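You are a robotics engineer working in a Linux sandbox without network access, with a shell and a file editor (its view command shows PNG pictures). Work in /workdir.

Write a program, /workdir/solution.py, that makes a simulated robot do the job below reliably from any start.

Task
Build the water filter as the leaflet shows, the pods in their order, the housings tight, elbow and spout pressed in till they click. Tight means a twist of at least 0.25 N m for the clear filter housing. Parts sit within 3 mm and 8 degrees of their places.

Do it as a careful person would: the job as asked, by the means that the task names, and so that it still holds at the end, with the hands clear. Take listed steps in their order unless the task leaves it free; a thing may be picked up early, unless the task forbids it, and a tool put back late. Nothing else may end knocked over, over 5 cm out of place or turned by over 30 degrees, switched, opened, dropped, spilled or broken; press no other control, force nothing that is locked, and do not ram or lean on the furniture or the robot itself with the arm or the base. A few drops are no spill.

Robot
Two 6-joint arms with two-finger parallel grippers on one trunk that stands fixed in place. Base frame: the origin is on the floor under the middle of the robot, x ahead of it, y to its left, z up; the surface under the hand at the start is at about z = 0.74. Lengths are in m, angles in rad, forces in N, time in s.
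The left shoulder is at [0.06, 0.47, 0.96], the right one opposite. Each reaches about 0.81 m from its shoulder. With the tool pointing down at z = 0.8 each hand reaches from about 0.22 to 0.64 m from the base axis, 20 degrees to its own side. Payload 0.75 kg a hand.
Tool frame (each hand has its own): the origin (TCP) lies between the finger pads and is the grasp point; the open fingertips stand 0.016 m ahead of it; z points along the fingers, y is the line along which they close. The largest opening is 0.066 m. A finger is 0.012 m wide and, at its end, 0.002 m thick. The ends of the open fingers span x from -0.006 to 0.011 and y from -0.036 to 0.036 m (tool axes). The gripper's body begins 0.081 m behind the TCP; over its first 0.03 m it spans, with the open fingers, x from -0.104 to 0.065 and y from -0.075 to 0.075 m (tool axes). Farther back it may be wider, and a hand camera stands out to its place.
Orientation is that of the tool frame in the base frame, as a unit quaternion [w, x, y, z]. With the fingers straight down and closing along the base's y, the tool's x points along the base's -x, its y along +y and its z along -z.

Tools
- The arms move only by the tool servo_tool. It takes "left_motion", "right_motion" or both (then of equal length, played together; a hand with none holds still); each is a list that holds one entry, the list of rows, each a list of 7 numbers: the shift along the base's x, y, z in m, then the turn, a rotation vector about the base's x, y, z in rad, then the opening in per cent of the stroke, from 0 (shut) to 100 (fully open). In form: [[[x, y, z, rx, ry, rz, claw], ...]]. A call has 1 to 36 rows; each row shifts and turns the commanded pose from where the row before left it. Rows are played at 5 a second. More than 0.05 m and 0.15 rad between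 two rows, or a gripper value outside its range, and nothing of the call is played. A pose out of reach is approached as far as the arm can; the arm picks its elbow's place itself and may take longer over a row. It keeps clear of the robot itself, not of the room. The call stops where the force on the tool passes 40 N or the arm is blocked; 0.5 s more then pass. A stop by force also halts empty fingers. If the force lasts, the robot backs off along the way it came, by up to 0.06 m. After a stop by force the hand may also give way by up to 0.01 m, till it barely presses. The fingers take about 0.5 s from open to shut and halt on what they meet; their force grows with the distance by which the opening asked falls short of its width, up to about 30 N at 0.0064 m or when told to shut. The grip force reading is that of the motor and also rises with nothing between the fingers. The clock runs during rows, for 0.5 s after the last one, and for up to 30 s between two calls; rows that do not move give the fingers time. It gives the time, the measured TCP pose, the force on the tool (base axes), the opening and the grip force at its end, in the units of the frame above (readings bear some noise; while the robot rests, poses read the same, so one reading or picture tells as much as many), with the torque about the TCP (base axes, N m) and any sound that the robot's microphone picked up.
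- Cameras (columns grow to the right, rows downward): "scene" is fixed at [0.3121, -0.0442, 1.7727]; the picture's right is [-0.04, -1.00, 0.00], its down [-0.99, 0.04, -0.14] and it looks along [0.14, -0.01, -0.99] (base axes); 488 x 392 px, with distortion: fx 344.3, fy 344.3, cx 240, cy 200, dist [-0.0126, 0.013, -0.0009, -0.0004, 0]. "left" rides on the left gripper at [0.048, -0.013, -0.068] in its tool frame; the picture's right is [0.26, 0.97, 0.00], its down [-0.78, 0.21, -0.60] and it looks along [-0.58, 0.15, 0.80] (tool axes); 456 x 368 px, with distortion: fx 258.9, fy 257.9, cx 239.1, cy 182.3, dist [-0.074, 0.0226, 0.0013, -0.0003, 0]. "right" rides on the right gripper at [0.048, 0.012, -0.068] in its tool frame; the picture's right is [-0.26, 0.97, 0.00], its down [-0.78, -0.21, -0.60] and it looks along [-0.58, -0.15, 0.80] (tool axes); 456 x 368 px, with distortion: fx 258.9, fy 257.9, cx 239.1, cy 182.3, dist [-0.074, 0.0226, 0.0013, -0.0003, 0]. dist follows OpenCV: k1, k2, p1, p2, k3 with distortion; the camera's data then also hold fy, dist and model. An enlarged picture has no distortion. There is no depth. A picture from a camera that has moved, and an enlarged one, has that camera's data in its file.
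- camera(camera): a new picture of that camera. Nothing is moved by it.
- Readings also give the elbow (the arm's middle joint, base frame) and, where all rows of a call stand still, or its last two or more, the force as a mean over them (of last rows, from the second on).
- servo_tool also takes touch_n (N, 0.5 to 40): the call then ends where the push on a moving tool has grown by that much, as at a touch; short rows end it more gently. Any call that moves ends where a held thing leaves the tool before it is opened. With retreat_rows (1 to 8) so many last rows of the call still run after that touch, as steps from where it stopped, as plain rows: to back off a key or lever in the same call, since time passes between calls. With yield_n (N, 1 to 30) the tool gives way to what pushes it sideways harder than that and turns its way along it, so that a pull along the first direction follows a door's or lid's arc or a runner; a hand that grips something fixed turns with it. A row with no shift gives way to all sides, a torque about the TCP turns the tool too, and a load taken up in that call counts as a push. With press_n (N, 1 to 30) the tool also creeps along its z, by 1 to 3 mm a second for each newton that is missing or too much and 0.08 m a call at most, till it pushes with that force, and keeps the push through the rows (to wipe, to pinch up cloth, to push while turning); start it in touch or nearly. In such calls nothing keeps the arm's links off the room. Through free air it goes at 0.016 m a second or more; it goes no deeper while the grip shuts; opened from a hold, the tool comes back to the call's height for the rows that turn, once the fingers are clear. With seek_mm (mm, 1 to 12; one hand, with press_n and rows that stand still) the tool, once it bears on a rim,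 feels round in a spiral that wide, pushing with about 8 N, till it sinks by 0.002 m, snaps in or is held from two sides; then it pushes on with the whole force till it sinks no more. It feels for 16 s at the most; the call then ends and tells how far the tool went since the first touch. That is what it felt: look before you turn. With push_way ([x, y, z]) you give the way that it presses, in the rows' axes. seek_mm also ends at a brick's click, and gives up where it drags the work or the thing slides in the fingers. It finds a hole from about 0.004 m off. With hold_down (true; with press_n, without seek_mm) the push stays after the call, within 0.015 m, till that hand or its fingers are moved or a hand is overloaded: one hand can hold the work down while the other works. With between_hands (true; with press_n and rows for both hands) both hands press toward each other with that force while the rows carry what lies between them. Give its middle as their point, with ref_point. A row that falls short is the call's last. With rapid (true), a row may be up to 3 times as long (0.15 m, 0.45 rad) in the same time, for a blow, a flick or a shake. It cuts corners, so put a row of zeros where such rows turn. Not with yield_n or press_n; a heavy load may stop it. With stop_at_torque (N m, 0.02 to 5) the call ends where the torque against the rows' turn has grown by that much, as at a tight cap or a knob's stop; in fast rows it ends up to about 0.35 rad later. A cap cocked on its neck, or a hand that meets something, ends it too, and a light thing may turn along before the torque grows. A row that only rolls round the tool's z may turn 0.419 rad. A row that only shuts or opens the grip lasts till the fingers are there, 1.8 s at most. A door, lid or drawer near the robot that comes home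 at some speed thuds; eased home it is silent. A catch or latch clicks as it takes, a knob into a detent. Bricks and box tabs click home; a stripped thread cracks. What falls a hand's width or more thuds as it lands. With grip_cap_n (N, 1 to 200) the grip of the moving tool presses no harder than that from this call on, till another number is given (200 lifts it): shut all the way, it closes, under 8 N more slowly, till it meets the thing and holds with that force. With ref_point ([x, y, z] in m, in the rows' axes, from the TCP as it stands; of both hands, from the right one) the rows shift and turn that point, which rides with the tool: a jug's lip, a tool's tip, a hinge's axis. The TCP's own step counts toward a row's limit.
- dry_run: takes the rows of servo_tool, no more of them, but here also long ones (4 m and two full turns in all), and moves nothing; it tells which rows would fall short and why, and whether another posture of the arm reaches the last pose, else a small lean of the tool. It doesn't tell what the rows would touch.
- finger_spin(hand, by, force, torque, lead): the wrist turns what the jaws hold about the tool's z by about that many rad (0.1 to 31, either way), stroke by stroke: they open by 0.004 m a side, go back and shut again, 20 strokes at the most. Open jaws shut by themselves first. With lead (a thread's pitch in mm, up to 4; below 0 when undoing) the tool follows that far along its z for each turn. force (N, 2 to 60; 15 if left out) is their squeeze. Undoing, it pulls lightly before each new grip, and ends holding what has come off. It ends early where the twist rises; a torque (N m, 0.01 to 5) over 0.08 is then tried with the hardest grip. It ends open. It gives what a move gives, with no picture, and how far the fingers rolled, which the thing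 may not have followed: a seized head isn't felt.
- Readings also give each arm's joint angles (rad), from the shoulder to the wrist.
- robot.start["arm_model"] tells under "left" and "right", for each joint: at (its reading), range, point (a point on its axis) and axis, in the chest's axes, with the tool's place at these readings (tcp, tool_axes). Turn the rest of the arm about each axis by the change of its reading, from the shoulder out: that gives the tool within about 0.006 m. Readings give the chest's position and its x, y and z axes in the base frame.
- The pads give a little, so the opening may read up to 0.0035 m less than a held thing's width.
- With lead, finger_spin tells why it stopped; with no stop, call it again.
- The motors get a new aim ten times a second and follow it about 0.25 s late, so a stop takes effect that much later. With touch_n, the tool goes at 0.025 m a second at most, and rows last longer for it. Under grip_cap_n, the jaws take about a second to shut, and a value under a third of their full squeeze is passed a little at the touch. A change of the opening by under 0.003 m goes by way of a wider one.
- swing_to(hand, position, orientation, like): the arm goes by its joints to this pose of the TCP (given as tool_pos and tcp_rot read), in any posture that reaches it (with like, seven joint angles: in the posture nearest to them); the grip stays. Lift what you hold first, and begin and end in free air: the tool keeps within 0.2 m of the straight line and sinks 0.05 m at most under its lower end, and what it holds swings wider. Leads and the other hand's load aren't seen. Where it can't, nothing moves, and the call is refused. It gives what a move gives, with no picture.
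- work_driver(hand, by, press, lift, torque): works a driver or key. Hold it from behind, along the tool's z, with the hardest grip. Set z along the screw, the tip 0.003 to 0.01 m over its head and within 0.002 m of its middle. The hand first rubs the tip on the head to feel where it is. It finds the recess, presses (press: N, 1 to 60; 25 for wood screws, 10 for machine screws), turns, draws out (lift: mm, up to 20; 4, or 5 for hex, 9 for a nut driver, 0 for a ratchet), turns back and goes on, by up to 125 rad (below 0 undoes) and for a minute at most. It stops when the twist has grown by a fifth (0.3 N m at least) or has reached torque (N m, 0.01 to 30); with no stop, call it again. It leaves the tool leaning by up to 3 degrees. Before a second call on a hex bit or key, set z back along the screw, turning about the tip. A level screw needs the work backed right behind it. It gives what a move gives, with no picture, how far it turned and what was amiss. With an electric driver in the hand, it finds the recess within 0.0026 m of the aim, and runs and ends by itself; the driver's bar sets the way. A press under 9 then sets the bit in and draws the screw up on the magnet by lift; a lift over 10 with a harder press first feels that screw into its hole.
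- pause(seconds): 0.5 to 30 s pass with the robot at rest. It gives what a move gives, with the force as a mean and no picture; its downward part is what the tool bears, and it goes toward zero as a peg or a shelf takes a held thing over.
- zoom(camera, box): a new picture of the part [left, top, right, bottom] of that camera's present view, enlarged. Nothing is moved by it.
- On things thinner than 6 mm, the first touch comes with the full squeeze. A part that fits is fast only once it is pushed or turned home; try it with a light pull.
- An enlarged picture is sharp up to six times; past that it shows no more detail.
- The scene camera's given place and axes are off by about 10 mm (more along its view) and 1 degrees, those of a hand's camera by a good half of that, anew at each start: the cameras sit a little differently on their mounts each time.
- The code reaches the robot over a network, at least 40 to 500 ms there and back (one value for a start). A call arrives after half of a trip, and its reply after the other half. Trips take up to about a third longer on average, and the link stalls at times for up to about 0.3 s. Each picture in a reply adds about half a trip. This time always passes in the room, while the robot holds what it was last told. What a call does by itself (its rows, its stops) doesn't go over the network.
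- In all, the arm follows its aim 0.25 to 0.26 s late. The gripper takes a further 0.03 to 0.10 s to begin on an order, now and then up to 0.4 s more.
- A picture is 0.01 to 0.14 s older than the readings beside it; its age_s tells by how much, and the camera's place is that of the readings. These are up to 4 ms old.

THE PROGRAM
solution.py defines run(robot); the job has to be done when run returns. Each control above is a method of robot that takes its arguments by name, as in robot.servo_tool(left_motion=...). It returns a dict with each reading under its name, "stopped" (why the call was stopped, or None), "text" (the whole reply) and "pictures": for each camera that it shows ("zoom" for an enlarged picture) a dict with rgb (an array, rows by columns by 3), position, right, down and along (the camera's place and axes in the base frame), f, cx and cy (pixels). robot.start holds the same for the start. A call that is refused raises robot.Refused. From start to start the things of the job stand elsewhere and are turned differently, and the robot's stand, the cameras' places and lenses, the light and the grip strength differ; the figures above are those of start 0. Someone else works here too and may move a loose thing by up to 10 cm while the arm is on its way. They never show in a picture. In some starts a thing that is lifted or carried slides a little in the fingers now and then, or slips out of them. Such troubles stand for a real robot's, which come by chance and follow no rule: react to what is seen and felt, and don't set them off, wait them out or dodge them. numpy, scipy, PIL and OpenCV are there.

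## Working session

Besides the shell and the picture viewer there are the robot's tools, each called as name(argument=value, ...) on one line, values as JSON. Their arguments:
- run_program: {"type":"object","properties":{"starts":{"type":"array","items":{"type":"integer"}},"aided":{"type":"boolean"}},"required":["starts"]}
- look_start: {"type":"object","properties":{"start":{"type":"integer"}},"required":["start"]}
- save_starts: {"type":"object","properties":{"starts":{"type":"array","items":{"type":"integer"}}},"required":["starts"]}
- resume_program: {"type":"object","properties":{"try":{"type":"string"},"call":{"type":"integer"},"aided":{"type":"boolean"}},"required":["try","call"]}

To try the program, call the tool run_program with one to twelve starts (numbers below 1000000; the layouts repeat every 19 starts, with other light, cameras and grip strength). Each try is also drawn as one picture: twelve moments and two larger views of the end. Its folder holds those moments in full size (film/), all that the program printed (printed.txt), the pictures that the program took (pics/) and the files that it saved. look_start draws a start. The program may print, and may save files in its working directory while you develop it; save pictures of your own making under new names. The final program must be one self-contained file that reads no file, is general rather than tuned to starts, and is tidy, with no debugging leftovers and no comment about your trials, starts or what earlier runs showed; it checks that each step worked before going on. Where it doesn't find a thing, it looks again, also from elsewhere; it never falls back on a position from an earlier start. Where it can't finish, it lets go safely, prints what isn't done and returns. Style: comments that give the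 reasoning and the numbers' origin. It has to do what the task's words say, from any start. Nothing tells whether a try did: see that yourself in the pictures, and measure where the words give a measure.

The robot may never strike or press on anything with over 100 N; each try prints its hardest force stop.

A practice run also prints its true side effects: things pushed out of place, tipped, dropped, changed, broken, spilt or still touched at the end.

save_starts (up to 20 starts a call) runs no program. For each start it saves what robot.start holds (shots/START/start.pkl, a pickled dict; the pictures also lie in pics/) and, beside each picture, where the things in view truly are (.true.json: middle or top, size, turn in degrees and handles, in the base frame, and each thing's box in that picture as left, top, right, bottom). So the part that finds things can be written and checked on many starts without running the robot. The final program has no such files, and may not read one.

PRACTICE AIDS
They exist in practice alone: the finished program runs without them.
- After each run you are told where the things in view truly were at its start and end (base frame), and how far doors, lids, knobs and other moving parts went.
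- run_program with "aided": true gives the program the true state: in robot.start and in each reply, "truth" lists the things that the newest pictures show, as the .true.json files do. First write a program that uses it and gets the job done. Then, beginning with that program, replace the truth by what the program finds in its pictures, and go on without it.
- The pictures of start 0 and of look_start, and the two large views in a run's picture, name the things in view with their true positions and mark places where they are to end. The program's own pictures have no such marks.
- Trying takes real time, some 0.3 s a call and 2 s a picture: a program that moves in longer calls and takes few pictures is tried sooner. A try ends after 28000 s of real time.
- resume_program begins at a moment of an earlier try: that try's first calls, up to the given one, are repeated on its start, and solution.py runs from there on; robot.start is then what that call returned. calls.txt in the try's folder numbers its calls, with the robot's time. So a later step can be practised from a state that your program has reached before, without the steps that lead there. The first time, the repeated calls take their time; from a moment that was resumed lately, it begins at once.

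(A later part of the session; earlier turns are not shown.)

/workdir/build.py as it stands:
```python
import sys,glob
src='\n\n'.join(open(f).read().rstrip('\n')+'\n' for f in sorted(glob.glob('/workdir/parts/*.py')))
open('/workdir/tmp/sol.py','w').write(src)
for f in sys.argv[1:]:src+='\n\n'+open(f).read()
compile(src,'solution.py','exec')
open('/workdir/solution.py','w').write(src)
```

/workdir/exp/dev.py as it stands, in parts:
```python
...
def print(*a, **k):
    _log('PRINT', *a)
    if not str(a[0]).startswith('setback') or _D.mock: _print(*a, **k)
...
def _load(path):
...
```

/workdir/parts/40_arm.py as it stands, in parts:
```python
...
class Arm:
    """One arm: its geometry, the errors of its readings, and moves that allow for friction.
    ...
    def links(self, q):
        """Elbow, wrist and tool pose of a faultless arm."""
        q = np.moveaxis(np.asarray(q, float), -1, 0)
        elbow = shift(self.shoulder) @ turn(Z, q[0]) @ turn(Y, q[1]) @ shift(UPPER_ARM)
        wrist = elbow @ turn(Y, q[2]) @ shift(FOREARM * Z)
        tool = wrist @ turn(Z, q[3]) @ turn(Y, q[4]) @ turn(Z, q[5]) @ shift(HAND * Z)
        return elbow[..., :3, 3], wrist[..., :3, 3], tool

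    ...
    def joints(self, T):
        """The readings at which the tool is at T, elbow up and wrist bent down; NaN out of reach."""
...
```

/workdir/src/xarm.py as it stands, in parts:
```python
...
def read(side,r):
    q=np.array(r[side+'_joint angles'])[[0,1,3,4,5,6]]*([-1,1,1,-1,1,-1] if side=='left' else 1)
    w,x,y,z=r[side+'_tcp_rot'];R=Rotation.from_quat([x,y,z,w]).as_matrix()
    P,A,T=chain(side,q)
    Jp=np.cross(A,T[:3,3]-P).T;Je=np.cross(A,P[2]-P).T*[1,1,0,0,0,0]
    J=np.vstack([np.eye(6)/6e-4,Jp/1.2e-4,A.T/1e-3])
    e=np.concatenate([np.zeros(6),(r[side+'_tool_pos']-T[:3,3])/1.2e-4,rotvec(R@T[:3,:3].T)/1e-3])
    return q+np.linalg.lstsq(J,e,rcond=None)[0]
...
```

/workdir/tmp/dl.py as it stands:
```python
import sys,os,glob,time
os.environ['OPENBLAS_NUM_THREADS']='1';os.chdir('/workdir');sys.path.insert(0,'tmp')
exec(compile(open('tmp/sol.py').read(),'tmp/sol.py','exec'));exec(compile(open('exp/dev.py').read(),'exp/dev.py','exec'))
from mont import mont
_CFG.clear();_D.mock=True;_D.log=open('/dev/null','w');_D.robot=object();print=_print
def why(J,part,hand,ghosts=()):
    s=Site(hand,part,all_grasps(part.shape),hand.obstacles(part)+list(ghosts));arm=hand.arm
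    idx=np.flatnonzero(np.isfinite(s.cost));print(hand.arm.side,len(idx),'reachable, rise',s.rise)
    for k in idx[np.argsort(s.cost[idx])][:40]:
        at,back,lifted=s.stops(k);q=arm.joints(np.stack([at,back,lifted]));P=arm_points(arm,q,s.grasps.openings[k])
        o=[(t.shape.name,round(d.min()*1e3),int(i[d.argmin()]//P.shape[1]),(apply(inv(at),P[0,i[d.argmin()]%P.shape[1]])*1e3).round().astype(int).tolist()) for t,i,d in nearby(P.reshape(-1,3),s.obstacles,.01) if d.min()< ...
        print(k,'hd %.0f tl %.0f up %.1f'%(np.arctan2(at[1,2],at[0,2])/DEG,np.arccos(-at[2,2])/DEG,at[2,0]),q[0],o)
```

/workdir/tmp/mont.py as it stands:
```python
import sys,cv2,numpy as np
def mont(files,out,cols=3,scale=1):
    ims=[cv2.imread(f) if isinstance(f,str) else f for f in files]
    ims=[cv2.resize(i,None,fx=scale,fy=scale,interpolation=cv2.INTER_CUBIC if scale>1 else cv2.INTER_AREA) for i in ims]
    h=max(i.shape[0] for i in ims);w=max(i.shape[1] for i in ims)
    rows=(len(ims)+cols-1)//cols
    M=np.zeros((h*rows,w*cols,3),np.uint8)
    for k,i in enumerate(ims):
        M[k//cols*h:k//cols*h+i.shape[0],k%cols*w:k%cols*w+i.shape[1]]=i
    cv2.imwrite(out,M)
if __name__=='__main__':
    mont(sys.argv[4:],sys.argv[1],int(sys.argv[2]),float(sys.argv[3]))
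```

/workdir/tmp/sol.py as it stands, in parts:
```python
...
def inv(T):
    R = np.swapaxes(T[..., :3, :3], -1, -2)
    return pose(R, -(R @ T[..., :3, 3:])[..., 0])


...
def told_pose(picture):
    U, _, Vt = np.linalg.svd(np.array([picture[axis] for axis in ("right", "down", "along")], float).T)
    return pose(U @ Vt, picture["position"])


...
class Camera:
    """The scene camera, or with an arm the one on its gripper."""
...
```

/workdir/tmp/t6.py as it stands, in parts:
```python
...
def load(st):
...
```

run_program(starts=[13,14,15,16,17,18])

```text
start 13: the program ran to its end; ended at 108 s after 58 calls; force stops 0; side effects: none; picture: runs/022_start13/film.png
truly, at the start (base frame, m): red sealing ring middle [0.34, 0.17, 0.762], turned -90.0 degrees; steel core tube middle [0.48, -0.265, 0.809], turned -90.0 degrees; blue end cap middle [0.637, -0.132, 0.755], turned 74.0 degrees; red sealing ring middle [0.34, 0.08, 0.762], turned -90.0 degrees; steel core tube middle [0.533, -0.265, 0.809], turned -90.0 degrees; blue end cap middle [0.267, 0.069, 0.748], turned -70.0 degrees; red sealing ring middle [0.34, -0.01, 0.762], turned -90.0 degrees; steel core tube middle [0.586, -0.265, 0.809], turned -90.0 degrees; blue end cap middle [0.351, -0.296, 0.76], turned 22.0 degrees; white cartridge middle [0.691, -0.289, 0.759], turned 83.0 degrees; black cartridge middle [0.678, -0.059, 0.78], turned 155.0 degrees; orange mineral pod middle [0.275, -0.195, 0.756], turned 3.0 degrees; green mineral pod middle [0.27, -0.028, 0.755], turned -84.0 degrees; yellow mineral pod middle [0.418, -0.271, 0.762], turned 49.0 degrees; purple mineral pod middle [0.36, -0.132, 0.762], turned 47.0 degrees; clear filter housing middle [0.606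, 0.271, 0.808], turned -89.0 degrees
truly, at the end (base frame, m): red sealing ring middle [0.34, 0.17, 0.762], turned -90.0 degrees; steel core tube middle [0.48, -0.265, 0.809], turned -90.0 degrees; blue end cap middle [0.637, -0.132, 0.755], turned 74.0 degrees; red sealing ring middle [0.34, 0.08, 0.762], turned -90.0 degrees; steel core tube middle [0.533, -0.265, 0.809], turned -90.0 degrees; blue end cap middle [0.267, 0.069, 0.748], turned -70.0 degrees; red sealing ring middle [0.34, -0.01, 0.762], turned -90.0 degrees; steel core tube middle [0.586, -0.265, 0.809], turned -90.0 degrees; blue end cap middle [0.351, -0.296, 0.76], turned 22.0 degrees; white cartridge middle [0.691, -0.289, 0.759], turned 83.0 degrees; black cartridge middle [0.678, -0.059, 0.78], turned 155.0 degrees; orange mineral pod middle [0.275, -0.195, 0.756], turned 3.0 degrees; green mineral pod middle [0.27, -0.028, 0.755], turned -84.0 degrees; yellow mineral pod middle [0.418, -0.271, 0.762], turned 49.0 degrees; purple mineral pod middle [0.36, -0.132, 0.762], turned 47.0 degrees; clear filter housing middle [0.606, 0.271, 0.808], turned -89.0 degrees

start 14: the program ran to its end; ended at 101 s after 60 calls; force stops 0; side effects: none; picture: runs/022_start14/film.png
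truly, at the start (base frame, m): red sealing ring middle [0.39, 0.17, 0.762], turned -90.0 degrees; steel core tube middle [0.53, -0.265, 0.809], turned -90.0 degrees; blue end cap middle [0.324, 0.121, 0.754], turned -90.0 degrees; red sealing ring middle [0.39, 0.08, 0.762], turned -90.0 degrees; steel core tube middle [0.583, -0.265, 0.809], turned -90.0 degrees; blue end cap middle [0.581, 0.242, 0.76], turned -160.0 degrees; red sealing ring middle [0.39, -0.01, 0.762], turned -90.0 degrees; steel core tube middle [0.636, -0.265, 0.809], turned -90.0 degrees; blue end cap middle [0.333, 0.253, 0.757], turned -6.0 degrees; white cartridge middle [0.586, 0.182, 0.792], turned 88.0 degrees; black cartridge middle [0.417, -0.25, 0.792], turned -21.0 degrees; orange mineral pod middle [0.349, -0.26, 0.762], turned 175.0 degrees; green mineral pod middle [0.362, -0.096, 0.762], turned -149.0 degrees; yellow mineral pod middle [0.379, -0.184, 0.762], turned -54.0 degrees; purple mineral pod middle [0.498, -0.013, 0.762], turned -17.0 degrees; clear filter housing middle [0.489, 0.179, 0.808], turned -178.0 degrees
truly, at the end (base frame, m): red sealing ring middle [0.39, 0.17, 0.762], turned -90.0 degrees; steel core tube middle [0.53, -0.265, 0.809], turned -90.0 degrees; blue end cap middle [0.324, 0.121, 0.754], turned -90.0 degrees; red sealing ring middle [0.39, 0.08, 0.762], turned -90.0 degrees; steel core tube middle [0.583, -0.265, 0.809], turned -90.0 degrees; blue end cap middle [0.581, 0.242, 0.76], turned -160.0 degrees; red sealing ring middle [0.39, -0.01, 0.762], turned -90.0 degrees; steel core tube middle [0.636, -0.265, 0.809], turned -90.0 degrees; blue end cap middle [0.333, 0.253, 0.757], turned -6.0 degrees; white cartridge middle [0.586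, 0.182, 0.792], turned 88.0 degrees; black cartridge middle [0.417, -0.25, 0.792], turned -21.0 degrees; orange mineral pod middle [0.349, -0.26, 0.762], turned 175.0 degrees; green mineral pod middle [0.362, -0.096, 0.762], turned -149.0 degrees; yellow mineral pod middle [0.379, -0.184, 0.762], turned -54.0 degrees; purple mineral pod middle [0.498, -0.013, 0.762], turned -17.0 degrees; clear filter housing middle [0.489, 0.179, 0.808], turned -178.0 degrees

start 15: the program ran to its end; ended at 95 s after 58 calls; force stops 0; side effects: none; picture: runs/022_start15/film.png
truly, at the start (base frame, m): red sealing ring middle [0.34, 0.17, 0.762], turned -90.0 degrees; steel core tube middle [0.48, -0.265, 0.809], turned -90.0 degrees; blue end cap middle [0.673, 0.12, 0.748], turned -83.0 degrees; red sealing ring middle [0.34, 0.08, 0.762], turned -90.0 degrees; steel core tube middle [0.533, -0.265, 0.809], turned -90.0 degrees; blue end cap middle [0.622, 0.25, 0.76], turned 142.0 degrees; red sealing ring middle [0.34, -0.01, 0.762], turned -90.0 degrees; steel core tube middle [0.586, -0.265, 0.809], turned -90.0 degrees; blue end cap middle [0.282, -0.187, 0.757], turned -165.0 degrees; white cartridge middle [0.682, -0.158, 0.78], turned -173.0 degrees; black cartridge middle [0.267, -0.089, 0.78], turned 33.0 degrees; orange mineral pod middle [0.655, -0.295, 0.75], turned 69.0 degrees; green mineral pod middle [0.355, -0.289, 0.762], turned 7.0 degrees; yellow mineral pod middle [0.295, -0.316, 0.762], turned 19.0 degrees; purple mineral pod middle [0.402, -0.187, 0.762], turned -47.0 degrees; clear filter housing middle [0.425, 0.132, 0.808], turned -144.0 degrees
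truly, at the end (base frame, m): red sealing ring middle [0.34, 0.17, 0.762], turned -90.0 degrees; steel core tube middle [0.48, -0.265, 0.809], turned -90.0 degrees; blue end cap middle [0.673, 0.12, 0.748], turned -83.0 degrees; red sealing ring middle [0.34, 0.08, 0.762], turned -90.0 degrees; steel core tube middle [0.533, -0.265, 0.809], turned -90.0 degrees; blue end cap middle [0.622, 0.25, 0.76], turned 142.0 degrees; red sealing ring middle [0.34, -0.01, 0.762], turned -90.0 degrees; steel core tube middle [0.586, -0.265, 0.809], turned -90.0 degrees; blue end cap middle [0.282, -0.187, 0.757], turned -165.0 degrees; white cartridge middle [0.682, -0.158, 0.78], turned -173.0 degrees; black cartridge middle [0.267, -0.089, 0.78], turned 33.0 degrees; orange mineral pod middle [0.655, -0.295, 0.75], turned 69.0 degrees; green mineral pod middle [0.355, -0.289, 0.762], turned 7.0 degrees; yellow mineral pod middle [0.295, -0.316, 0.762], turned 19.0 degrees; purple mineral pod middle [0.402, -0.187, 0.762], turned -47.0 degrees; clear filter housing middle [0.425, 0.132, 0.808], turned -144.0 degrees

start 16: the program ran to its end; ended at 93 s after 58 calls; force stops 0; side effects: none; picture: runs/022_start16/film.png
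truly, at the start (base frame, m): red sealing ring middle [0.34, 0.17, 0.762], turned -90.0 degrees; steel core tube middle [0.48, -0.265, 0.809], turned -90.0 degrees; blue end cap middle [0.281, -0.146, 0.756], turned 38.0 degrees; red sealing ring middle [0.34, 0.08, 0.762], turned -90.0 degrees; steel core tube middle [0.533, -0.265, 0.809], turned -90.0 degrees; blue end cap middle [0.271, 0.101, 0.748], turned -32.0 degrees; red sealing ring middle [0.34, -0.01, 0.762], turned -90.0 degrees; steel core tube middle [0.586, -0.265, 0.809], turned -90.0 degrees; blue end cap middle [0.426, 0.153, 0.76], turned -122.0 degrees; white cartridge middle [0.352, -0.239, 0.792], turned -150.0 degrees; black cartridge middle [0.647, -0.265, 0.78], turned 7.0 degrees; orange mineral pod middle [0.647, -0.124, 0.75], turned 96.0 degrees; green mineral pod middle [0.277, -0.249, 0.757], turned 31.0 degrees; yellow mineral pod middle [0.351, -0.101, 0.762], turned 177.0 degrees; purple mineral pod middle [0.276, 0.007, 0.757], turned 79.0 degrees; clear filter housing middle [0.471, 0.226, 0.808], turned 18.0 degrees
truly, at the end (base frame, m): red sealing ring middle [0.34, 0.17, 0.762], turned -90.0 degrees; steel core tube middle [0.48, -0.265, 0.809], turned -90.0 degrees; blue end cap middle [0.281, -0.146, 0.756], turned 38.0 degrees; red sealing ring middle [0.34, 0.08, 0.762], turned -90.0 degrees; steel core tube middle [0.533, -0.265, 0.809], turned -90.0 degrees; blue end cap middle [0.271, 0.101, 0.748], turned -32.0 degrees; red sealing ring middle [0.34, -0.01, 0.762], turned -90.0 degrees; steel core tube middle [0.586, -0.265, 0.809], turned -90.0 degrees; blue end cap middle [0.426, 0.153, 0.76], turned -122.0 degrees; white cartridge middle [0.352, -0.239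, 0.792], turned -150.0 degrees; black cartridge middle [0.647, -0.265, 0.78], turned 7.0 degrees; orange mineral pod middle [0.647, -0.124, 0.75], turned 96.0 degrees; green mineral pod middle [0.277, -0.249, 0.757], turned 31.0 degrees; yellow mineral pod middle [0.351, -0.101, 0.762], turned 177.0 degrees; purple mineral pod middle [0.276, 0.007, 0.757], turned 79.0 degrees; clear filter housing middle [0.471, 0.226, 0.808], turned 18.0 degrees

start 17: the program ran to its end; ended at 118 s after 60 calls; force stops 0; side effects: none; picture: runs/022_start17/film.png
truly, at the start (base frame, m): red sealing ring middle [0.34, 0.07, 0.762], turned -90.0 degrees; steel core tube middle [0.48, -0.365, 0.809], turned -90.0 degrees; blue end cap middle [0.296, -0.21, 0.76], turned 41.0 degrees; red sealing ring middle [0.34, -0.02, 0.762], turned -90.0 degrees; steel core tube middle [0.533, -0.365, 0.809], turned -90.0 degrees; blue end cap middle [0.652, 0.141, 0.748], turned 87.0 degrees; red sealing ring middle [0.34, -0.11, 0.762], turned -90.0 degrees; steel core tube middle [0.586, -0.365, 0.809], turned -90.0 degrees; blue end cap middle [0.645, -0.17, 0.748], turned 27.0 degrees; white cartridge middle [0.667, -0.254, 0.759], turned 87.0 degrees; black cartridge middle [0.674, -0.106, 0.759], turned -94.0 degrees; orange mineral pod middle [0.431, -0.285, 0.762], turned 16.0 degrees; green mineral pod middle [0.38, -0.207, 0.762], turned 179.0 degrees; yellow mineral pod middle [0.281, -0.348, 0.758], turned 165.0 degrees; purple mineral pod middle [0.428, -0.347, 0.762], turned 161.0 degrees; clear filter housing middle [0.429, -0.013, 0.808], turned -131.0 degrees
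truly, at the end (base frame, m): red sealing ring middle [0.34, 0.07, 0.762], turned -90.0 degrees; steel core tube middle [0.48, -0.365, 0.809], turned -90.0 degrees; blue end cap middle [0.296, -0.21, 0.76], turned 41.0 degrees; red sealing ring middle [0.34, -0.02, 0.762], turned -90.0 degrees; steel core tube middle [0.533, -0.365, 0.809], turned -90.0 degrees; blue end cap middle [0.652, 0.141, 0.748], turned 87.0 degrees; red sealing ring middle [0.34, -0.11, 0.762], turned -90.0 degrees; steel core tube middle [0.586, -0.365, 0.809], turned -90.0 degrees; blue end cap middle [0.645, -0.17, 0.748], turned 27.0 degrees; white cartridge middle [0.667, -0.254, 0.759], turned 87.0 degrees; black cartridge middle [0.674, -0.106, 0.759], turned -94.0 degrees; orange mineral pod middle [0.431, -0.285, 0.762], turned 16.0 degrees; green mineral pod middle [0.38, -0.207, 0.762], turned 179.0 degrees; yellow mineral pod middle [0.281, -0.348, 0.758], turned 165.0 degrees; purple mineral pod middle [0.428, -0.347, 0.762], turned 161.0 degrees; clear filter housing middle [0.429, -0.013, 0.808], turned -131.0 degrees

start 18: the program ran to its end; ended at 99 s after 59 calls; force stops 0; side effects: none; picture: runs/022_start18/film.png
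truly, at the start (base frame, m): red sealing ring middle [0.34, 0.07, 0.762], turned -90.0 degrees; steel core tube middle [0.48, -0.365, 0.809], turned -90.0 degrees; blue end cap middle [0.403, 0.194, 0.76], turned 113.0 degrees; red sealing ring middle [0.34, -0.02, 0.762], turned -90.0 degrees; steel core tube middle [0.533, -0.365, 0.809], turned -90.0 degrees; blue end cap middle [0.267, -0.034, 0.748], turned -160.0 degrees; red sealing ring middle [0.34, -0.11, 0.762], turned -90.0 degrees; steel core tube middle [0.586, -0.365, 0.809], turned -90.0 degrees; blue end cap middle [0.571, 0.101, 0.76], turned 78.0 degrees; white cartridge middle [0.455, -0.254, 0.792], turned -95.0 degrees; black cartridge middle [0.27, -0.393, 0.78], turned 101.0 degrees; orange mineral pod middle [0.426, -0.326, 0.762], turned -168.0 degrees; green mineral pod middle [0.419, -0.066, 0.762], turned 125.0 degrees; yellow mineral pod middle [0.364, -0.337, 0.762], turned -86.0 degrees; purple mineral pod middle [0.27, -0.274, 0.755], turned 144.0 degrees; clear filter housing middle [0.659, 0.049, 0.796], turned 179.0 degrees
truly, at the end (base frame, m): red sealing ring middle [0.34, 0.07, 0.762], turned -90.0 degrees; steel core tube middle [0.48, -0.365, 0.809], turned -90.0 degrees; blue end cap middle [0.403, 0.194, 0.76], turned 113.0 degrees; red sealing ring middle [0.34, -0.02, 0.762], turned -90.0 degrees; steel core tube middle [0.533, -0.365, 0.809], turned -90.0 degrees; blue end cap middle [0.267, -0.034, 0.748], turned -160.0 degrees; red sealing ring middle [0.34, -0.11, 0.762], turned -90.0 degrees; steel core tube middle [0.586, -0.365, 0.809], turned -90.0 degrees; blue end cap middle [0.571, 0.101, 0.76], turned 78.0 degrees; white cartridge middle [0.455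, -0.254, 0.792], turned -95.0 degrees; black cartridge middle [0.27, -0.393, 0.78], turned 101.0 degrees; orange mineral pod middle [0.426, -0.326, 0.762], turned -168.0 degrees; green mineral pod middle [0.419, -0.066, 0.762], turned 125.0 degrees; yellow mineral pod middle [0.364, -0.337, 0.762], turned -86.0 degrees; purple mineral pod middle [0.27, -0.274, 0.755], turned 144.0 degrees; clear filter housing middle [0.659, 0.049, 0.796], turned 179.0 degrees
```

```bash
cd /workdir; cut -c1-260 runs/021_start7/log.txt | head -24; grep -hE "survey|PRINT" runs/02[12]_start{8,9,1?}/log.txt | cut -c1-150;  python tmp/mont.py tmp/a.png 4 0.64 runs/02[12]_start{8,9,1?}/v/s0*.jpg
```

```text
   7    5.5 calibrate L
  25   34.0  calibrate -> 0.43 [14.4 16.8  1.8] [  7.5   0.8   5.4 -13.2   7.6  11.7] (0c 3.9s)
  26   40.6 travel -> off [-0.5 -0.7  1.2] 0.6deg q [ 0.4 -0.4  2.3 -0.8  1.3  1.8] (1c 0.0s)
  26   40.6 calibrate R
  44   65.1  calibrate -> 0.49 [22.1  9.5  0.7] [-16.7   4.9  -3.8  76.5  41.4 -48.8] (0c 4.2s)
  45   71.9  STOP servo_tool stopped in row 10 (right hand): the arm was blocked; the commanded pose is now the measured one | time_s: 71.9 left_tool_pos: [0.3247, 0.4442, 0.9982] left_tcp_rot: [0.298, 0.503, 0.79, -0.184] left_ft_force: [1.5, 1.1, -0.7] left_
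  45   71.9 PRINT setback: the right arm stopped: stopped in row 10 (right hand): the arm was blocked; the commanded pose is now the measured one
  46   73.1  STOP servo_tool stopped in row 4 (right hand): the arm was blocked; the commanded pose is now the measured one | time_s: 73.1 left_tool_pos: [0.325, 0.4444, 0.9981] left_tcp_rot: [0.299, 0.503, 0.79, -0.183] left_ft_force: [-1.2, -0.4, -0.6] left_
  46   73.1 PRINT setback: the right arm stopped: stopped in row 4 (right hand): the arm was blocked; the commanded pose is now the measured one
  46   73.1 PRINT not done: ring at station 1, ring at station 2, ring at station 3, tube at station 1, tube at station 2, tube at station 3, white cartridge at station 1, black cartridge at station 2, orange pod at station 3, green pod at station 3, yellow po
  47   74.2  STOP servo_tool stopped in row 3 (right hand): the arm was blocked; the commanded pose is now the measured one | time_s: 74.2 left_tool_pos: [0.325, 0.4444, 0.9981] left_tcp_rot: [0.299, 0.503, 0.79, -0.183] left_ft_force: [-1.1, -0.8, -0.2] left_
  47   74.2 PRINT setback: the right arm stopped: stopped in row 3 (right hand): the arm was blocked; the commanded pose is now the measured one
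  48   75.7  STOP servo_tool stopped in row 4 (right hand): the arm was blocked; the commanded pose is now the measured one | time_s: 75.7 left_tool_pos: [0.325, 0.4444, 0.9981] left_tcp_rot: [0.299, 0.503, 0.79, -0.183] left_ft_force: [-1.2, 0.5, -0.3] left_w
  48   75.7 PRINT setback: the right arm stopped: stopped in row 4 (right hand): the arm was blocked; the commanded pose is now the measured one
  48   75.7 Traceback (most recent call last):
  File "solution.py", line 1976, in run
    try: _run(_D.robot)
         ~~~~^^^^^^^^^^
  File "solution.py", line 1810, in run
    job.persist(job.free_hands)
    ~~~~~~~~~~~^^^^^^^^^^^^^^^^
  File "solution.py", line 1963, in _ps
    return _persist(s, step, *a, **k)
  File "solution.py", line 1613, in persist
  57   82.1 survey -> missing [] weak [] (12c 20.4s)
  57   80.2 survey -> missing ['cap', 'housing'] weak [('spout', 0.47)] (12c 17.5s)
  57   70.7 survey -> missing [] weak [] (12c 19.1s)
  57   78.3 survey -> missing [] weak [] (12c 21.2s)
  57   79.3 survey -> missing [] weak [] (12c 20.4s)
  57   83.3 survey -> missing ['white cartridge', 'housing'] weak [] (12c 18.4s)
  59   77.6 survey -> missing [] weak [] (12c 19.8s)
  57   72.2 survey -> missing [] weak [] (12c 20.2s)
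  57   71.6 survey -> missing [] weak [] (12c 19.4s)
  59   92.5 survey -> missing [] weak [] (12c 19.0s)
  58   75.4 survey -> missing [] weak [] (12c 21.1s)
```

View /workdir/tmp/a.png

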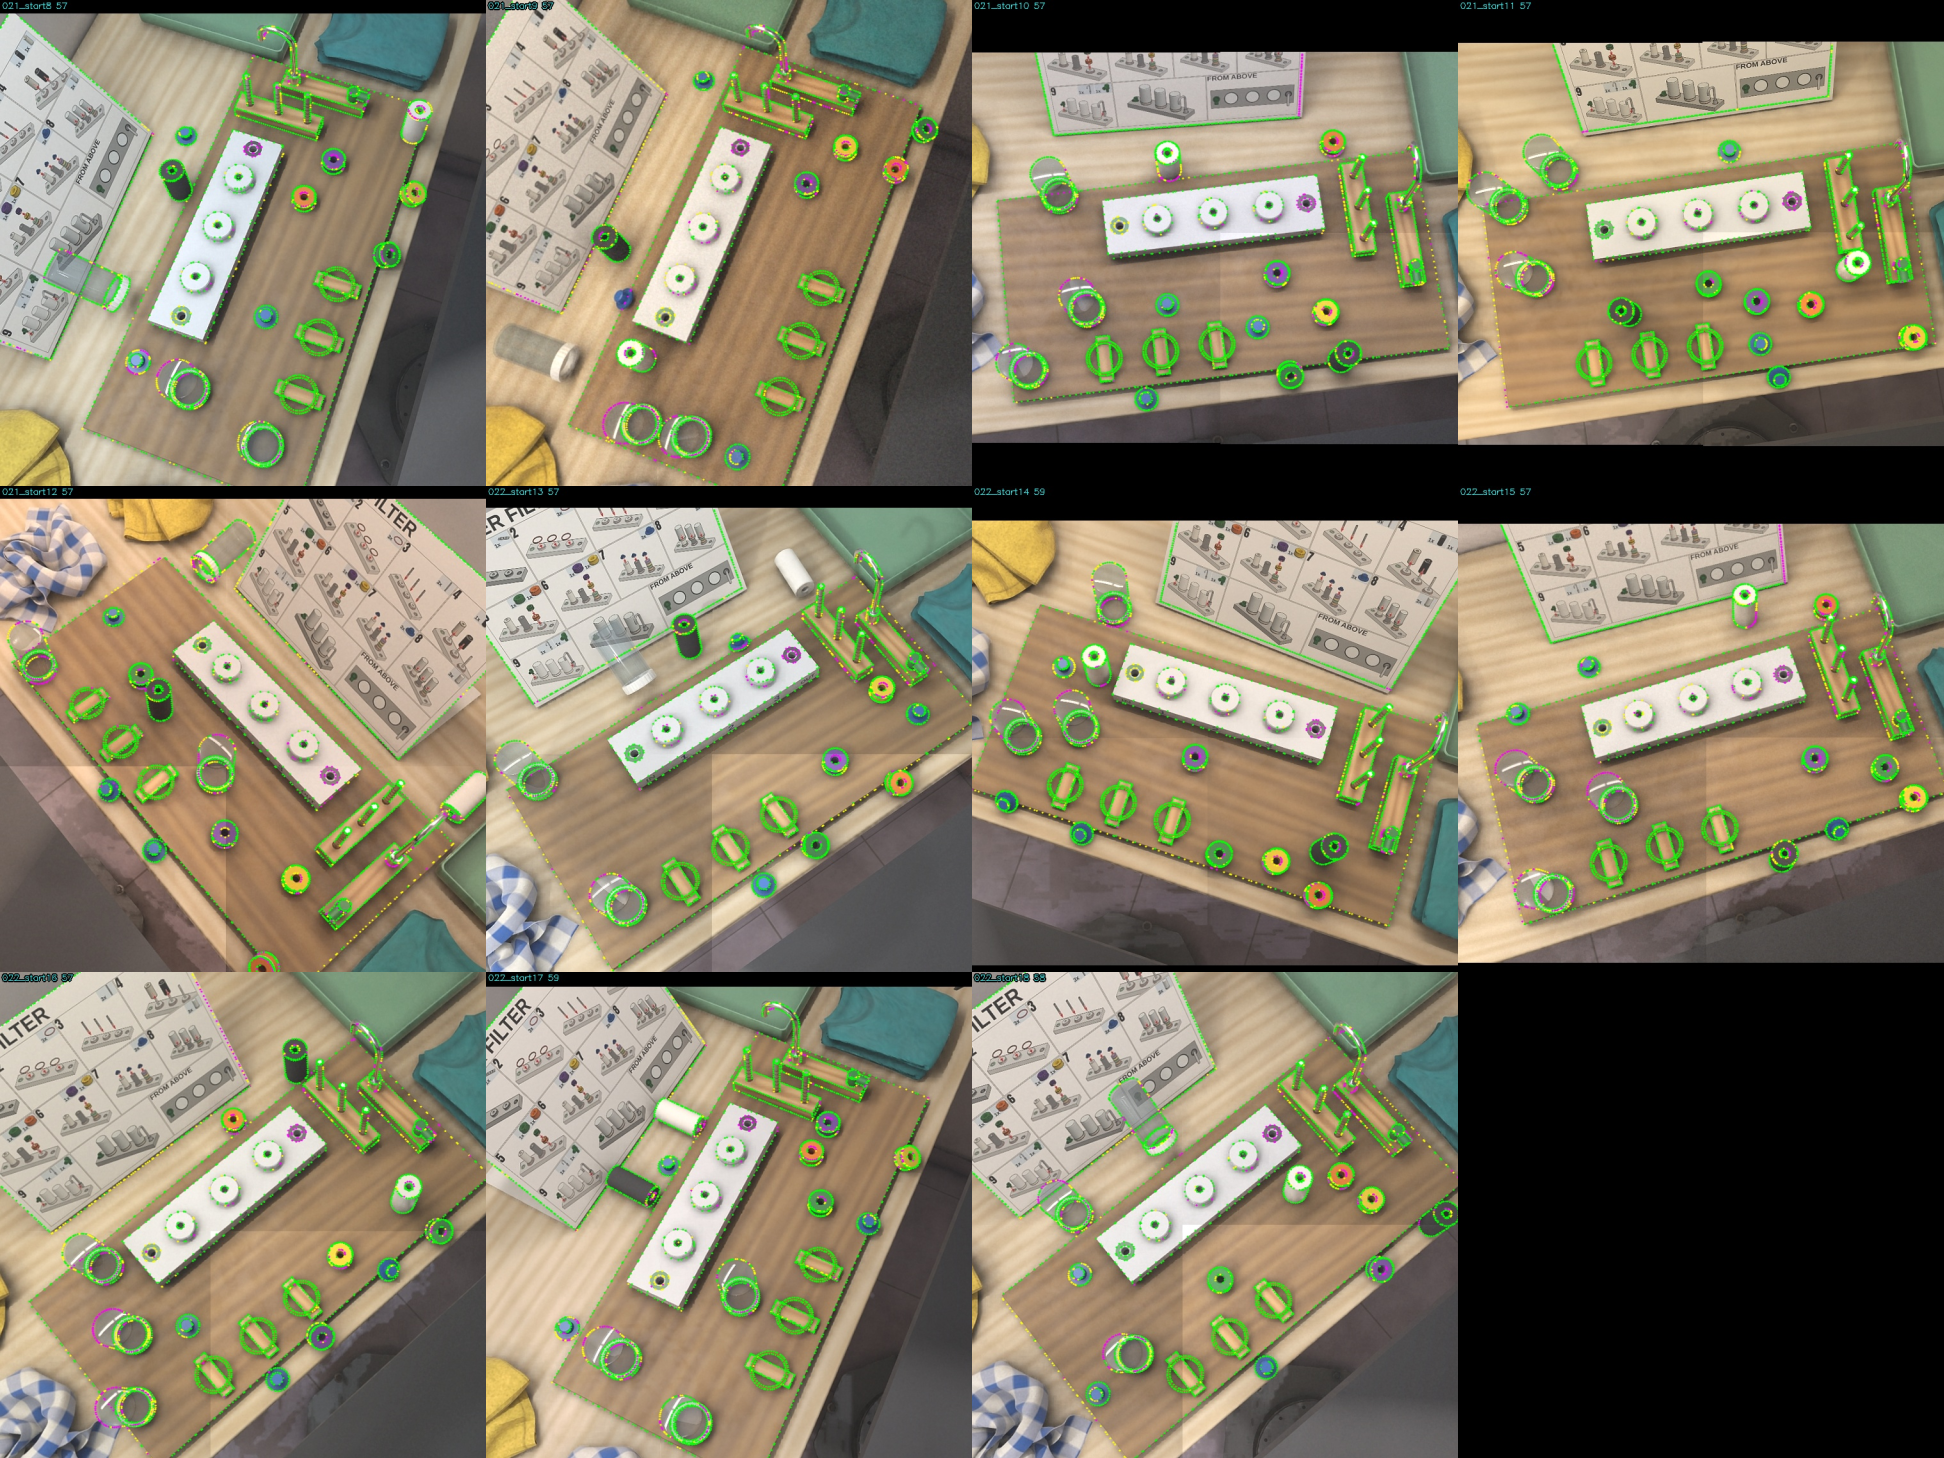

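View /workdir/runs/021_start7/film.png

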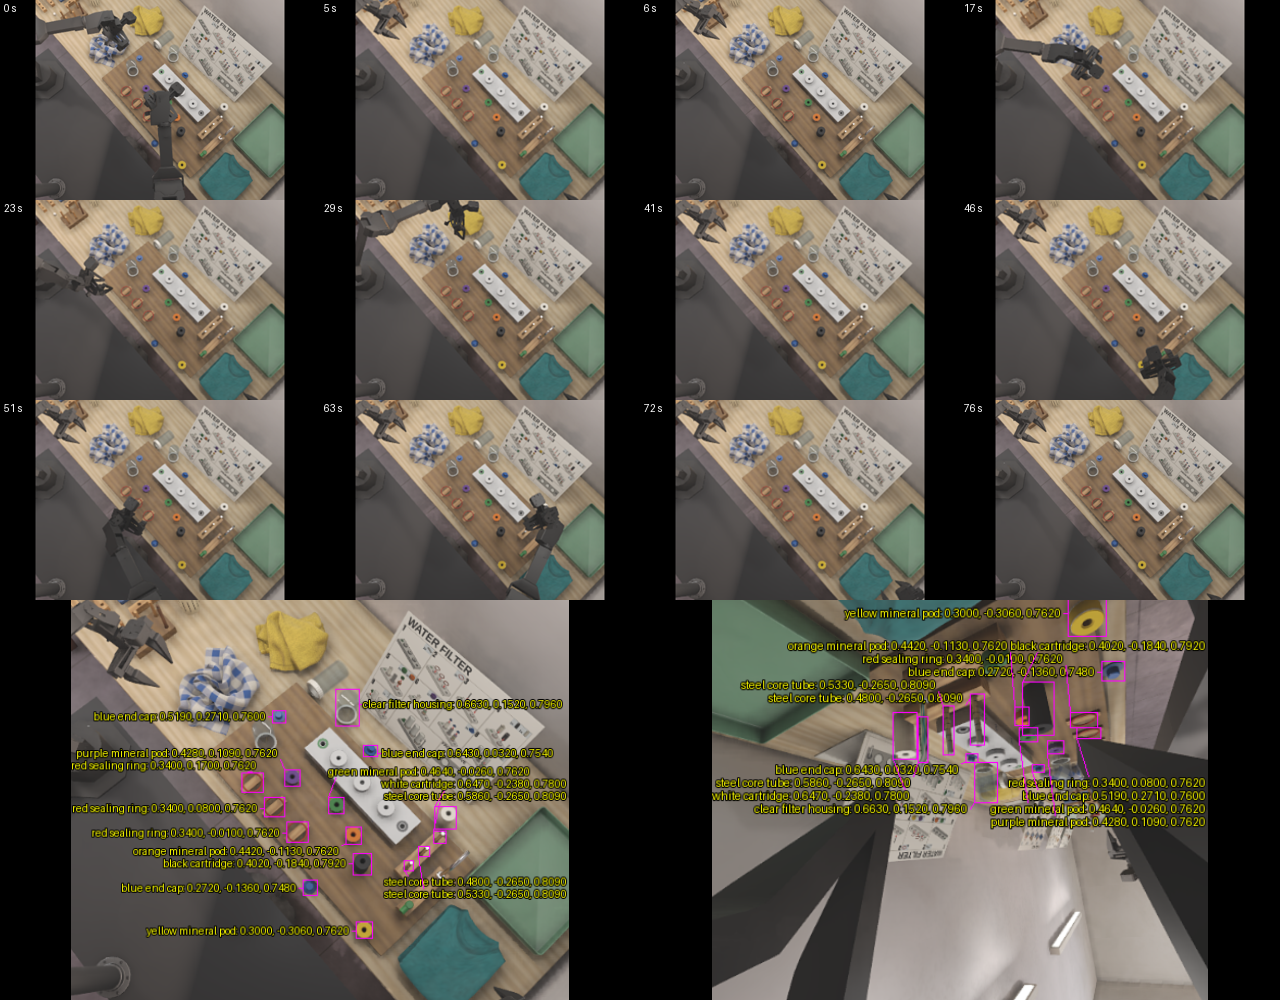

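```bash
cd /workdir && ls runs/021_start7 runs/021_start7/film | head -40; ls runs/021_start7/pics | tail -5; tail -8 runs/021_start7/calls.txt; cat > tmp/w.py <<'EOF'
exec(open('/workdir/tmp/dl.py').read())
import json,pickle
np.set_printoptions(precision=2)
class R:start=pickle.load(open('shots/7/start.pkl','rb'))
a=Arm(R,'right');c=Camera(R,'right',a);print(a.q)
for f in sorted(glob.glob('runs/021_start7/pics/*right*.json')):
    j=json.load(open(f))
    if 'position' in j:print(f[-16:],a.joints(told_pose(j)@inv(c.mount)))
EOF
python tmp/w.py
```

```text
runs/021_start7:
calls.txt
film
film.png
log.txt
pics
printed.txt
solution.py
v

runs/021_start7/film:
00_0s.png
01_5s.png
02_6s.png
03_17s.png
04_23s.png
05_29s.png
06_41s.png
07_46s.png
08_51s.png
09_63s.png
10_72s.png
11_76s.png
049_right.png
052_right.json
052_right.png
054_right.json
054_right.png
41 62.8 s servo_tool
42 62.9 s camera
43 65.1 s servo_tool
44 65.2 s camera
45 71.9 s servo_tool
46 73.1 s servo_tool
47 74.2 s servo_tool
48 75.7 s servo_tool
[ 0.95  0.48  0.97 -0.    1.71  0.94]
s/000_right.json [ 0.95  0.48  0.97 -0.    1.71  0.94]
s/034_right.json [-0.11  0.36  1.52  0.74  1.33 -1.33]
s/037_right.json [ 0.35 -0.45  2.25  0.41  0.79 -1.13]
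s/039_right.json [ 0.84  0.18  1.49 -0.16  1.13 -0.44]
s/042_right.json [ 1.39  0.39  1.43 -0.72  1.26  1.32]
s/044_right.json [ 1.26 -0.23  2.23 -0.81  0.82  1.93]
s/047_right.json [ 0.68  0.57  1.02 -0.04  1.41  0.94]
s/049_right.json [ 0.25  0.6   1.01  0.37  1.45 -0.39]
s/052_right.json [ 0.34  0.4   1.39  0.41  1.12 -1.1 ]
s/054_right.json [-0.06  0.61  1.01  0.64  1.6  -1.95]
```

```bash
cd /workdir && python tmp/mont.py tmp/a.png 3 1.2 $(for s in 7 0 8; do ls runs/02[012]_start$s/pics/*scene.png | sed -n 2p; done) runs/021_start7/pics/0{18,21,23}_left.png 2>&1 | tail -1; ls runs/021_start7/pics | grep left.png | tr '\n' ' '
```

```text
000_left.png 011_left.png 013_left.png 016_left.png 018_left.png 021_left.png 023_left.png 026_left.png 028_left.png 030_left.png 
```

View /workdir/tmp/a.png

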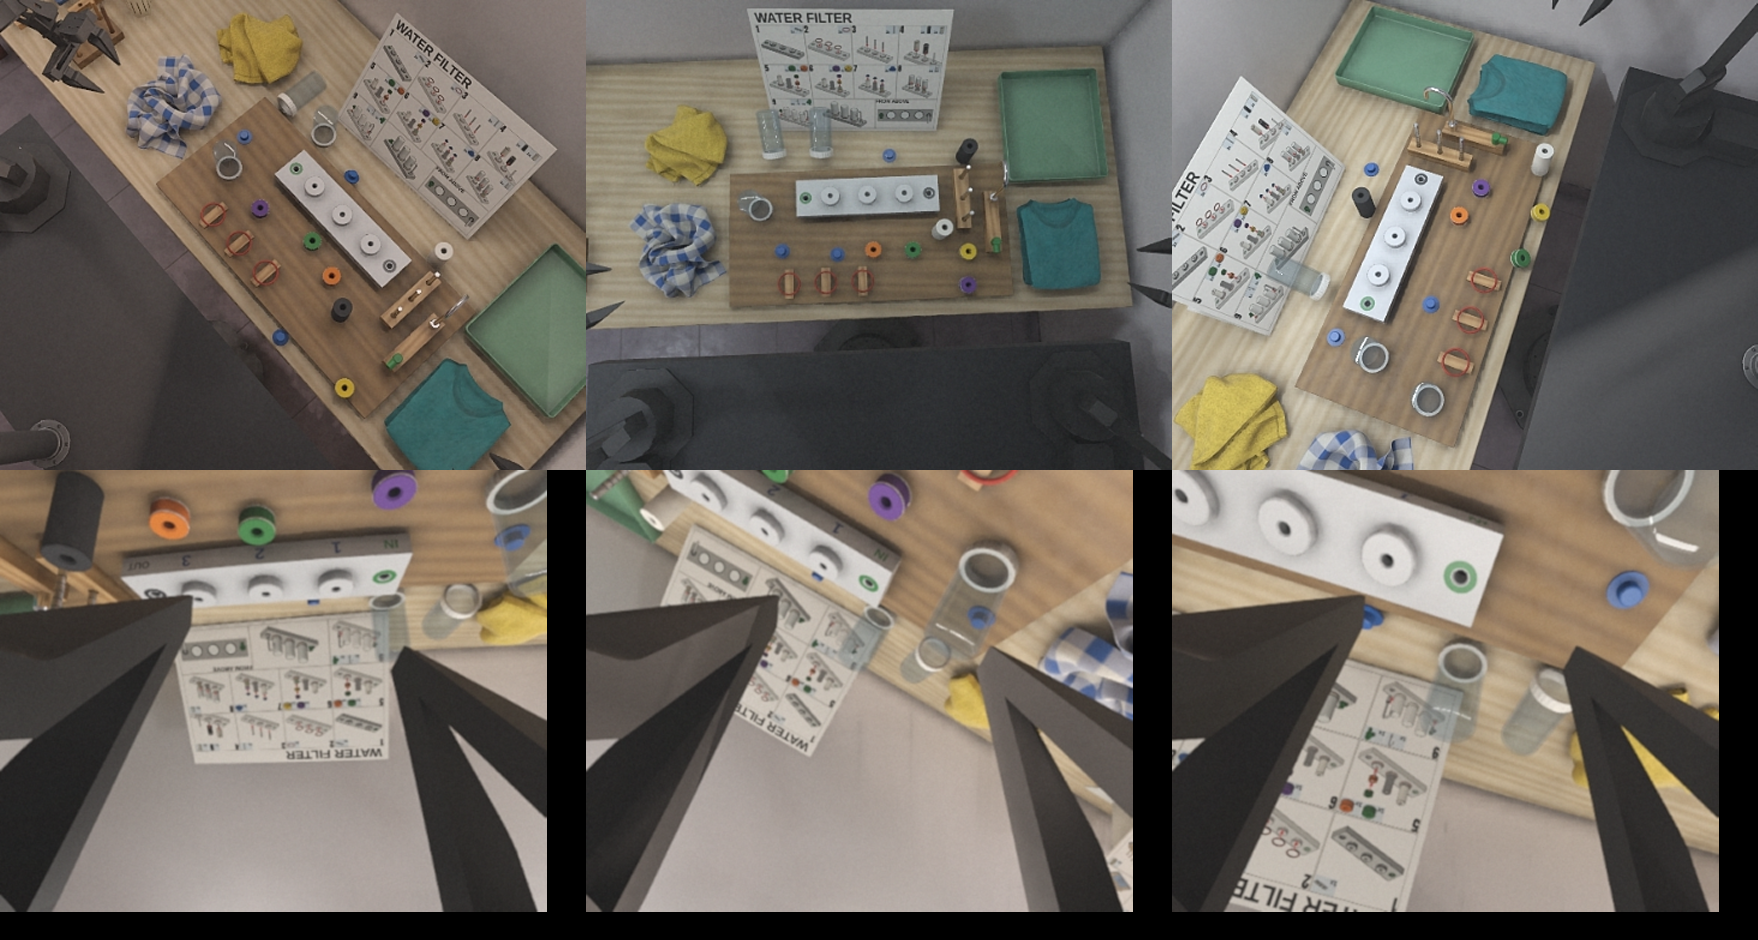

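```bash
cd /workdir && cat > tmp/w.py <<'EOF'
exec(open('/workdir/tmp/dl.py').read())
np.set_printoptions(precision=3)
J=_load(glob.glob('runs/020_start0/ck*')[0]);W=J.world;c=W.camera
def hit(c,u,v,z):
    w=c.whole;d=c.mount[:3,:3]@[(u-w['cx'])/w['f'],(v-w['cy'])/w['f'],1];o=c.mount[:3,3];return o+d*(z-o[2])/d[2]
print('plate',W.plate.T[:3,3],'board',W.board.T[:3,3],c.mount[:3,3])
for n,u,v,z in(('tab back',431,38,.74),('tab front',455,255,.74),('plat',453,285,.83),('plat',10,302,.83),('corner',438,32,.74),('corner',482,0,.9)):print(n,hit(c,u,v,z))
for a in W.arms:print(a.q,a.links(a.q+a.joint_error)[:2])
for f in sorted(glob.glob('runs/02[012]*/ck*')):
    J=_load(f);a=J.world.arms[1];print(f[9:16],a.links(a.q+a.joint_error)[1],J.world.board.T[:2,3]-J.world.plate.T[:2,3],(a.goal-a.q))
EOF
python tmp/w.py; python tmp/mont.py tmp/a.png 3 1.2 runs/020_start0/pics/0{21,23,11}_left.png
```

```text
plate [ 0.561 -0.038  0.782] board [ 0.47  -0.037  0.752] [ 0.327 -0.047  1.78 ]
tab back [ 0.958 -0.685  0.74 ]
tab front [ 0.266 -0.685  0.74 ]
plat [ 0.191 -0.615  0.83 ]
plat [0.19  0.578 0.83 ]
corner [ 0.978 -0.71   0.74 ]
corner [ 0.968 -0.74   0.9  ]
[ 0.513 -0.323  2.28  -0.746  1.324  1.896] (array([0.027, 0.452, 1.264]), array([0.269, 0.588, 1.149]))
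[-0.703 -0.188  2.157  0.706  1.475 -2.051] (array([ 0.063, -0.472,  1.266]), array([ 0.276, -0.648,  1.149]))
start0/ [ 0.276 -0.648  1.149] [-0.091  0.001] [-0.004  0.006 -0.001  0.008  0.005 -0.   ]
start1/ [ 0.315 -0.673  1.151] [-0.091  0.002] [-0.004  0.005 -0.003  0.002  0.006 -0.002]
start2/ [ 0.291 -0.646  1.151] [-0.091  0.002] [-0.007  0.009 -0.003  0.004  0.005 -0.004]
start3/ [ 0.294 -0.658  1.15 ] [-0.091  0.001] [-0.001  0.006 -0.003  0.008  0.003 -0.003]
start4/ [ 0.281 -0.645  1.152] [-0.091  0.002] [-0.005  0.007 -0.002  0.003  0.003  0.001]
start5/ [ 0.237 -0.612  1.153] [-0.091 -0.001] [-0.005  0.016 -0.004  0.006 -0.004 -0.004]
start6/ [ 0.309 -0.665  1.149] [-0.091  0.002] [-0.008  0.002 -0.005  0.003  0.01   0.003]
start10 [ 0.27  -0.657  1.153] [-0.091  0.001] [-0.003  0.006  0.002  0.009  0.002 -0.002]
start11 [ 0.307 -0.652  1.15 ] [-0.091  0.002] [-0.004  0.008 -0.     0.008  0.003 -0.004]
start12 [ 0.28  -0.626  1.149] [-0.091  0.001] [ 0.001  0.008 -0.007  0.003  0.003  0.005]
start8/ [ 0.286 -0.66   1.15 ] [-0.091  0.003] [-0.003  0.009 -0.004  0.006  0.001 -0.   ]
start9/ [ 0.279 -0.66   1.152] [-0.091  0.002] [ 0.001  0.006  0.     0.008 -0.     0.002]
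start13 [ 0.304 -0.644  1.151] [-0.091  0.001] [-0.005  0.006 -0.002  0.006  0.002 -0.005]
start14 [ 0.249 -0.652  1.149] [-0.092 -0.   ] [ 0.004  0.01  -0.006  0.003 -0.001  0.004]
start15 [ 0.289 -0.656  1.149] [-0.091  0.   ] [-0.001  0.002  0.     0.005  0.002  0.004]
start16 [ 0.298 -0.661  1.151] [-0.091  0.   ] [-0.004  0.004 -0.003  0.006  0.004  0.002]
start17 [ 0.27  -0.647  1.152] [-0.091  0.001] [ 0.001  0.009 -0.008  0.004  0.004  0.006]
start18 [ 0.285 -0.66   1.148] [-0.091  0.002] [-0.006  0.006 -0.003  0.006  0.003 -0.001][ WARN:0@0.010] global loadsave.cpp:275 findDecoder imread_('runs/020_start0/pics/021_left.png'): can't open/read file: check file path/integrity
Traceback (most recent call last):
  File "/workdir/tmp/mont.py", line 12, in <module>
    mont(sys.argv[4:],sys.argv[1],int(sys.argv[2]),float(sys.argv[3]))
    ~~~~^^^^^^^^^^^^^^^^^^^^^^^^^^^^^^^^^^^^^^^^^^^^^^^^^^^^^^^^^^^^^^
  File "/workdir/tmp/mont.py", line 4, in mont
    ims=[cv2.resize(i,None,fx=scale,fy=scale,interpolation=cv2.INTER_CUBIC if scale>1 else cv2.INTER_AREA) for i in ims]
         ~~~~~~~~~~^^^^^^^^^^^^^^^^^^^^^^^^^^^^^^^^^^^^^^^^^^^^^^^^^^^^^^^^^^^^^^^^^^^^^^^^^^^^^^^^^^^^^^^
cv2.error: OpenCV(4.12.0) /io/opencv/modules/imgproc/src/resize.cpp:4208: error: (-215:Assertion failed) !ssize.empty() in function 'resize'
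```

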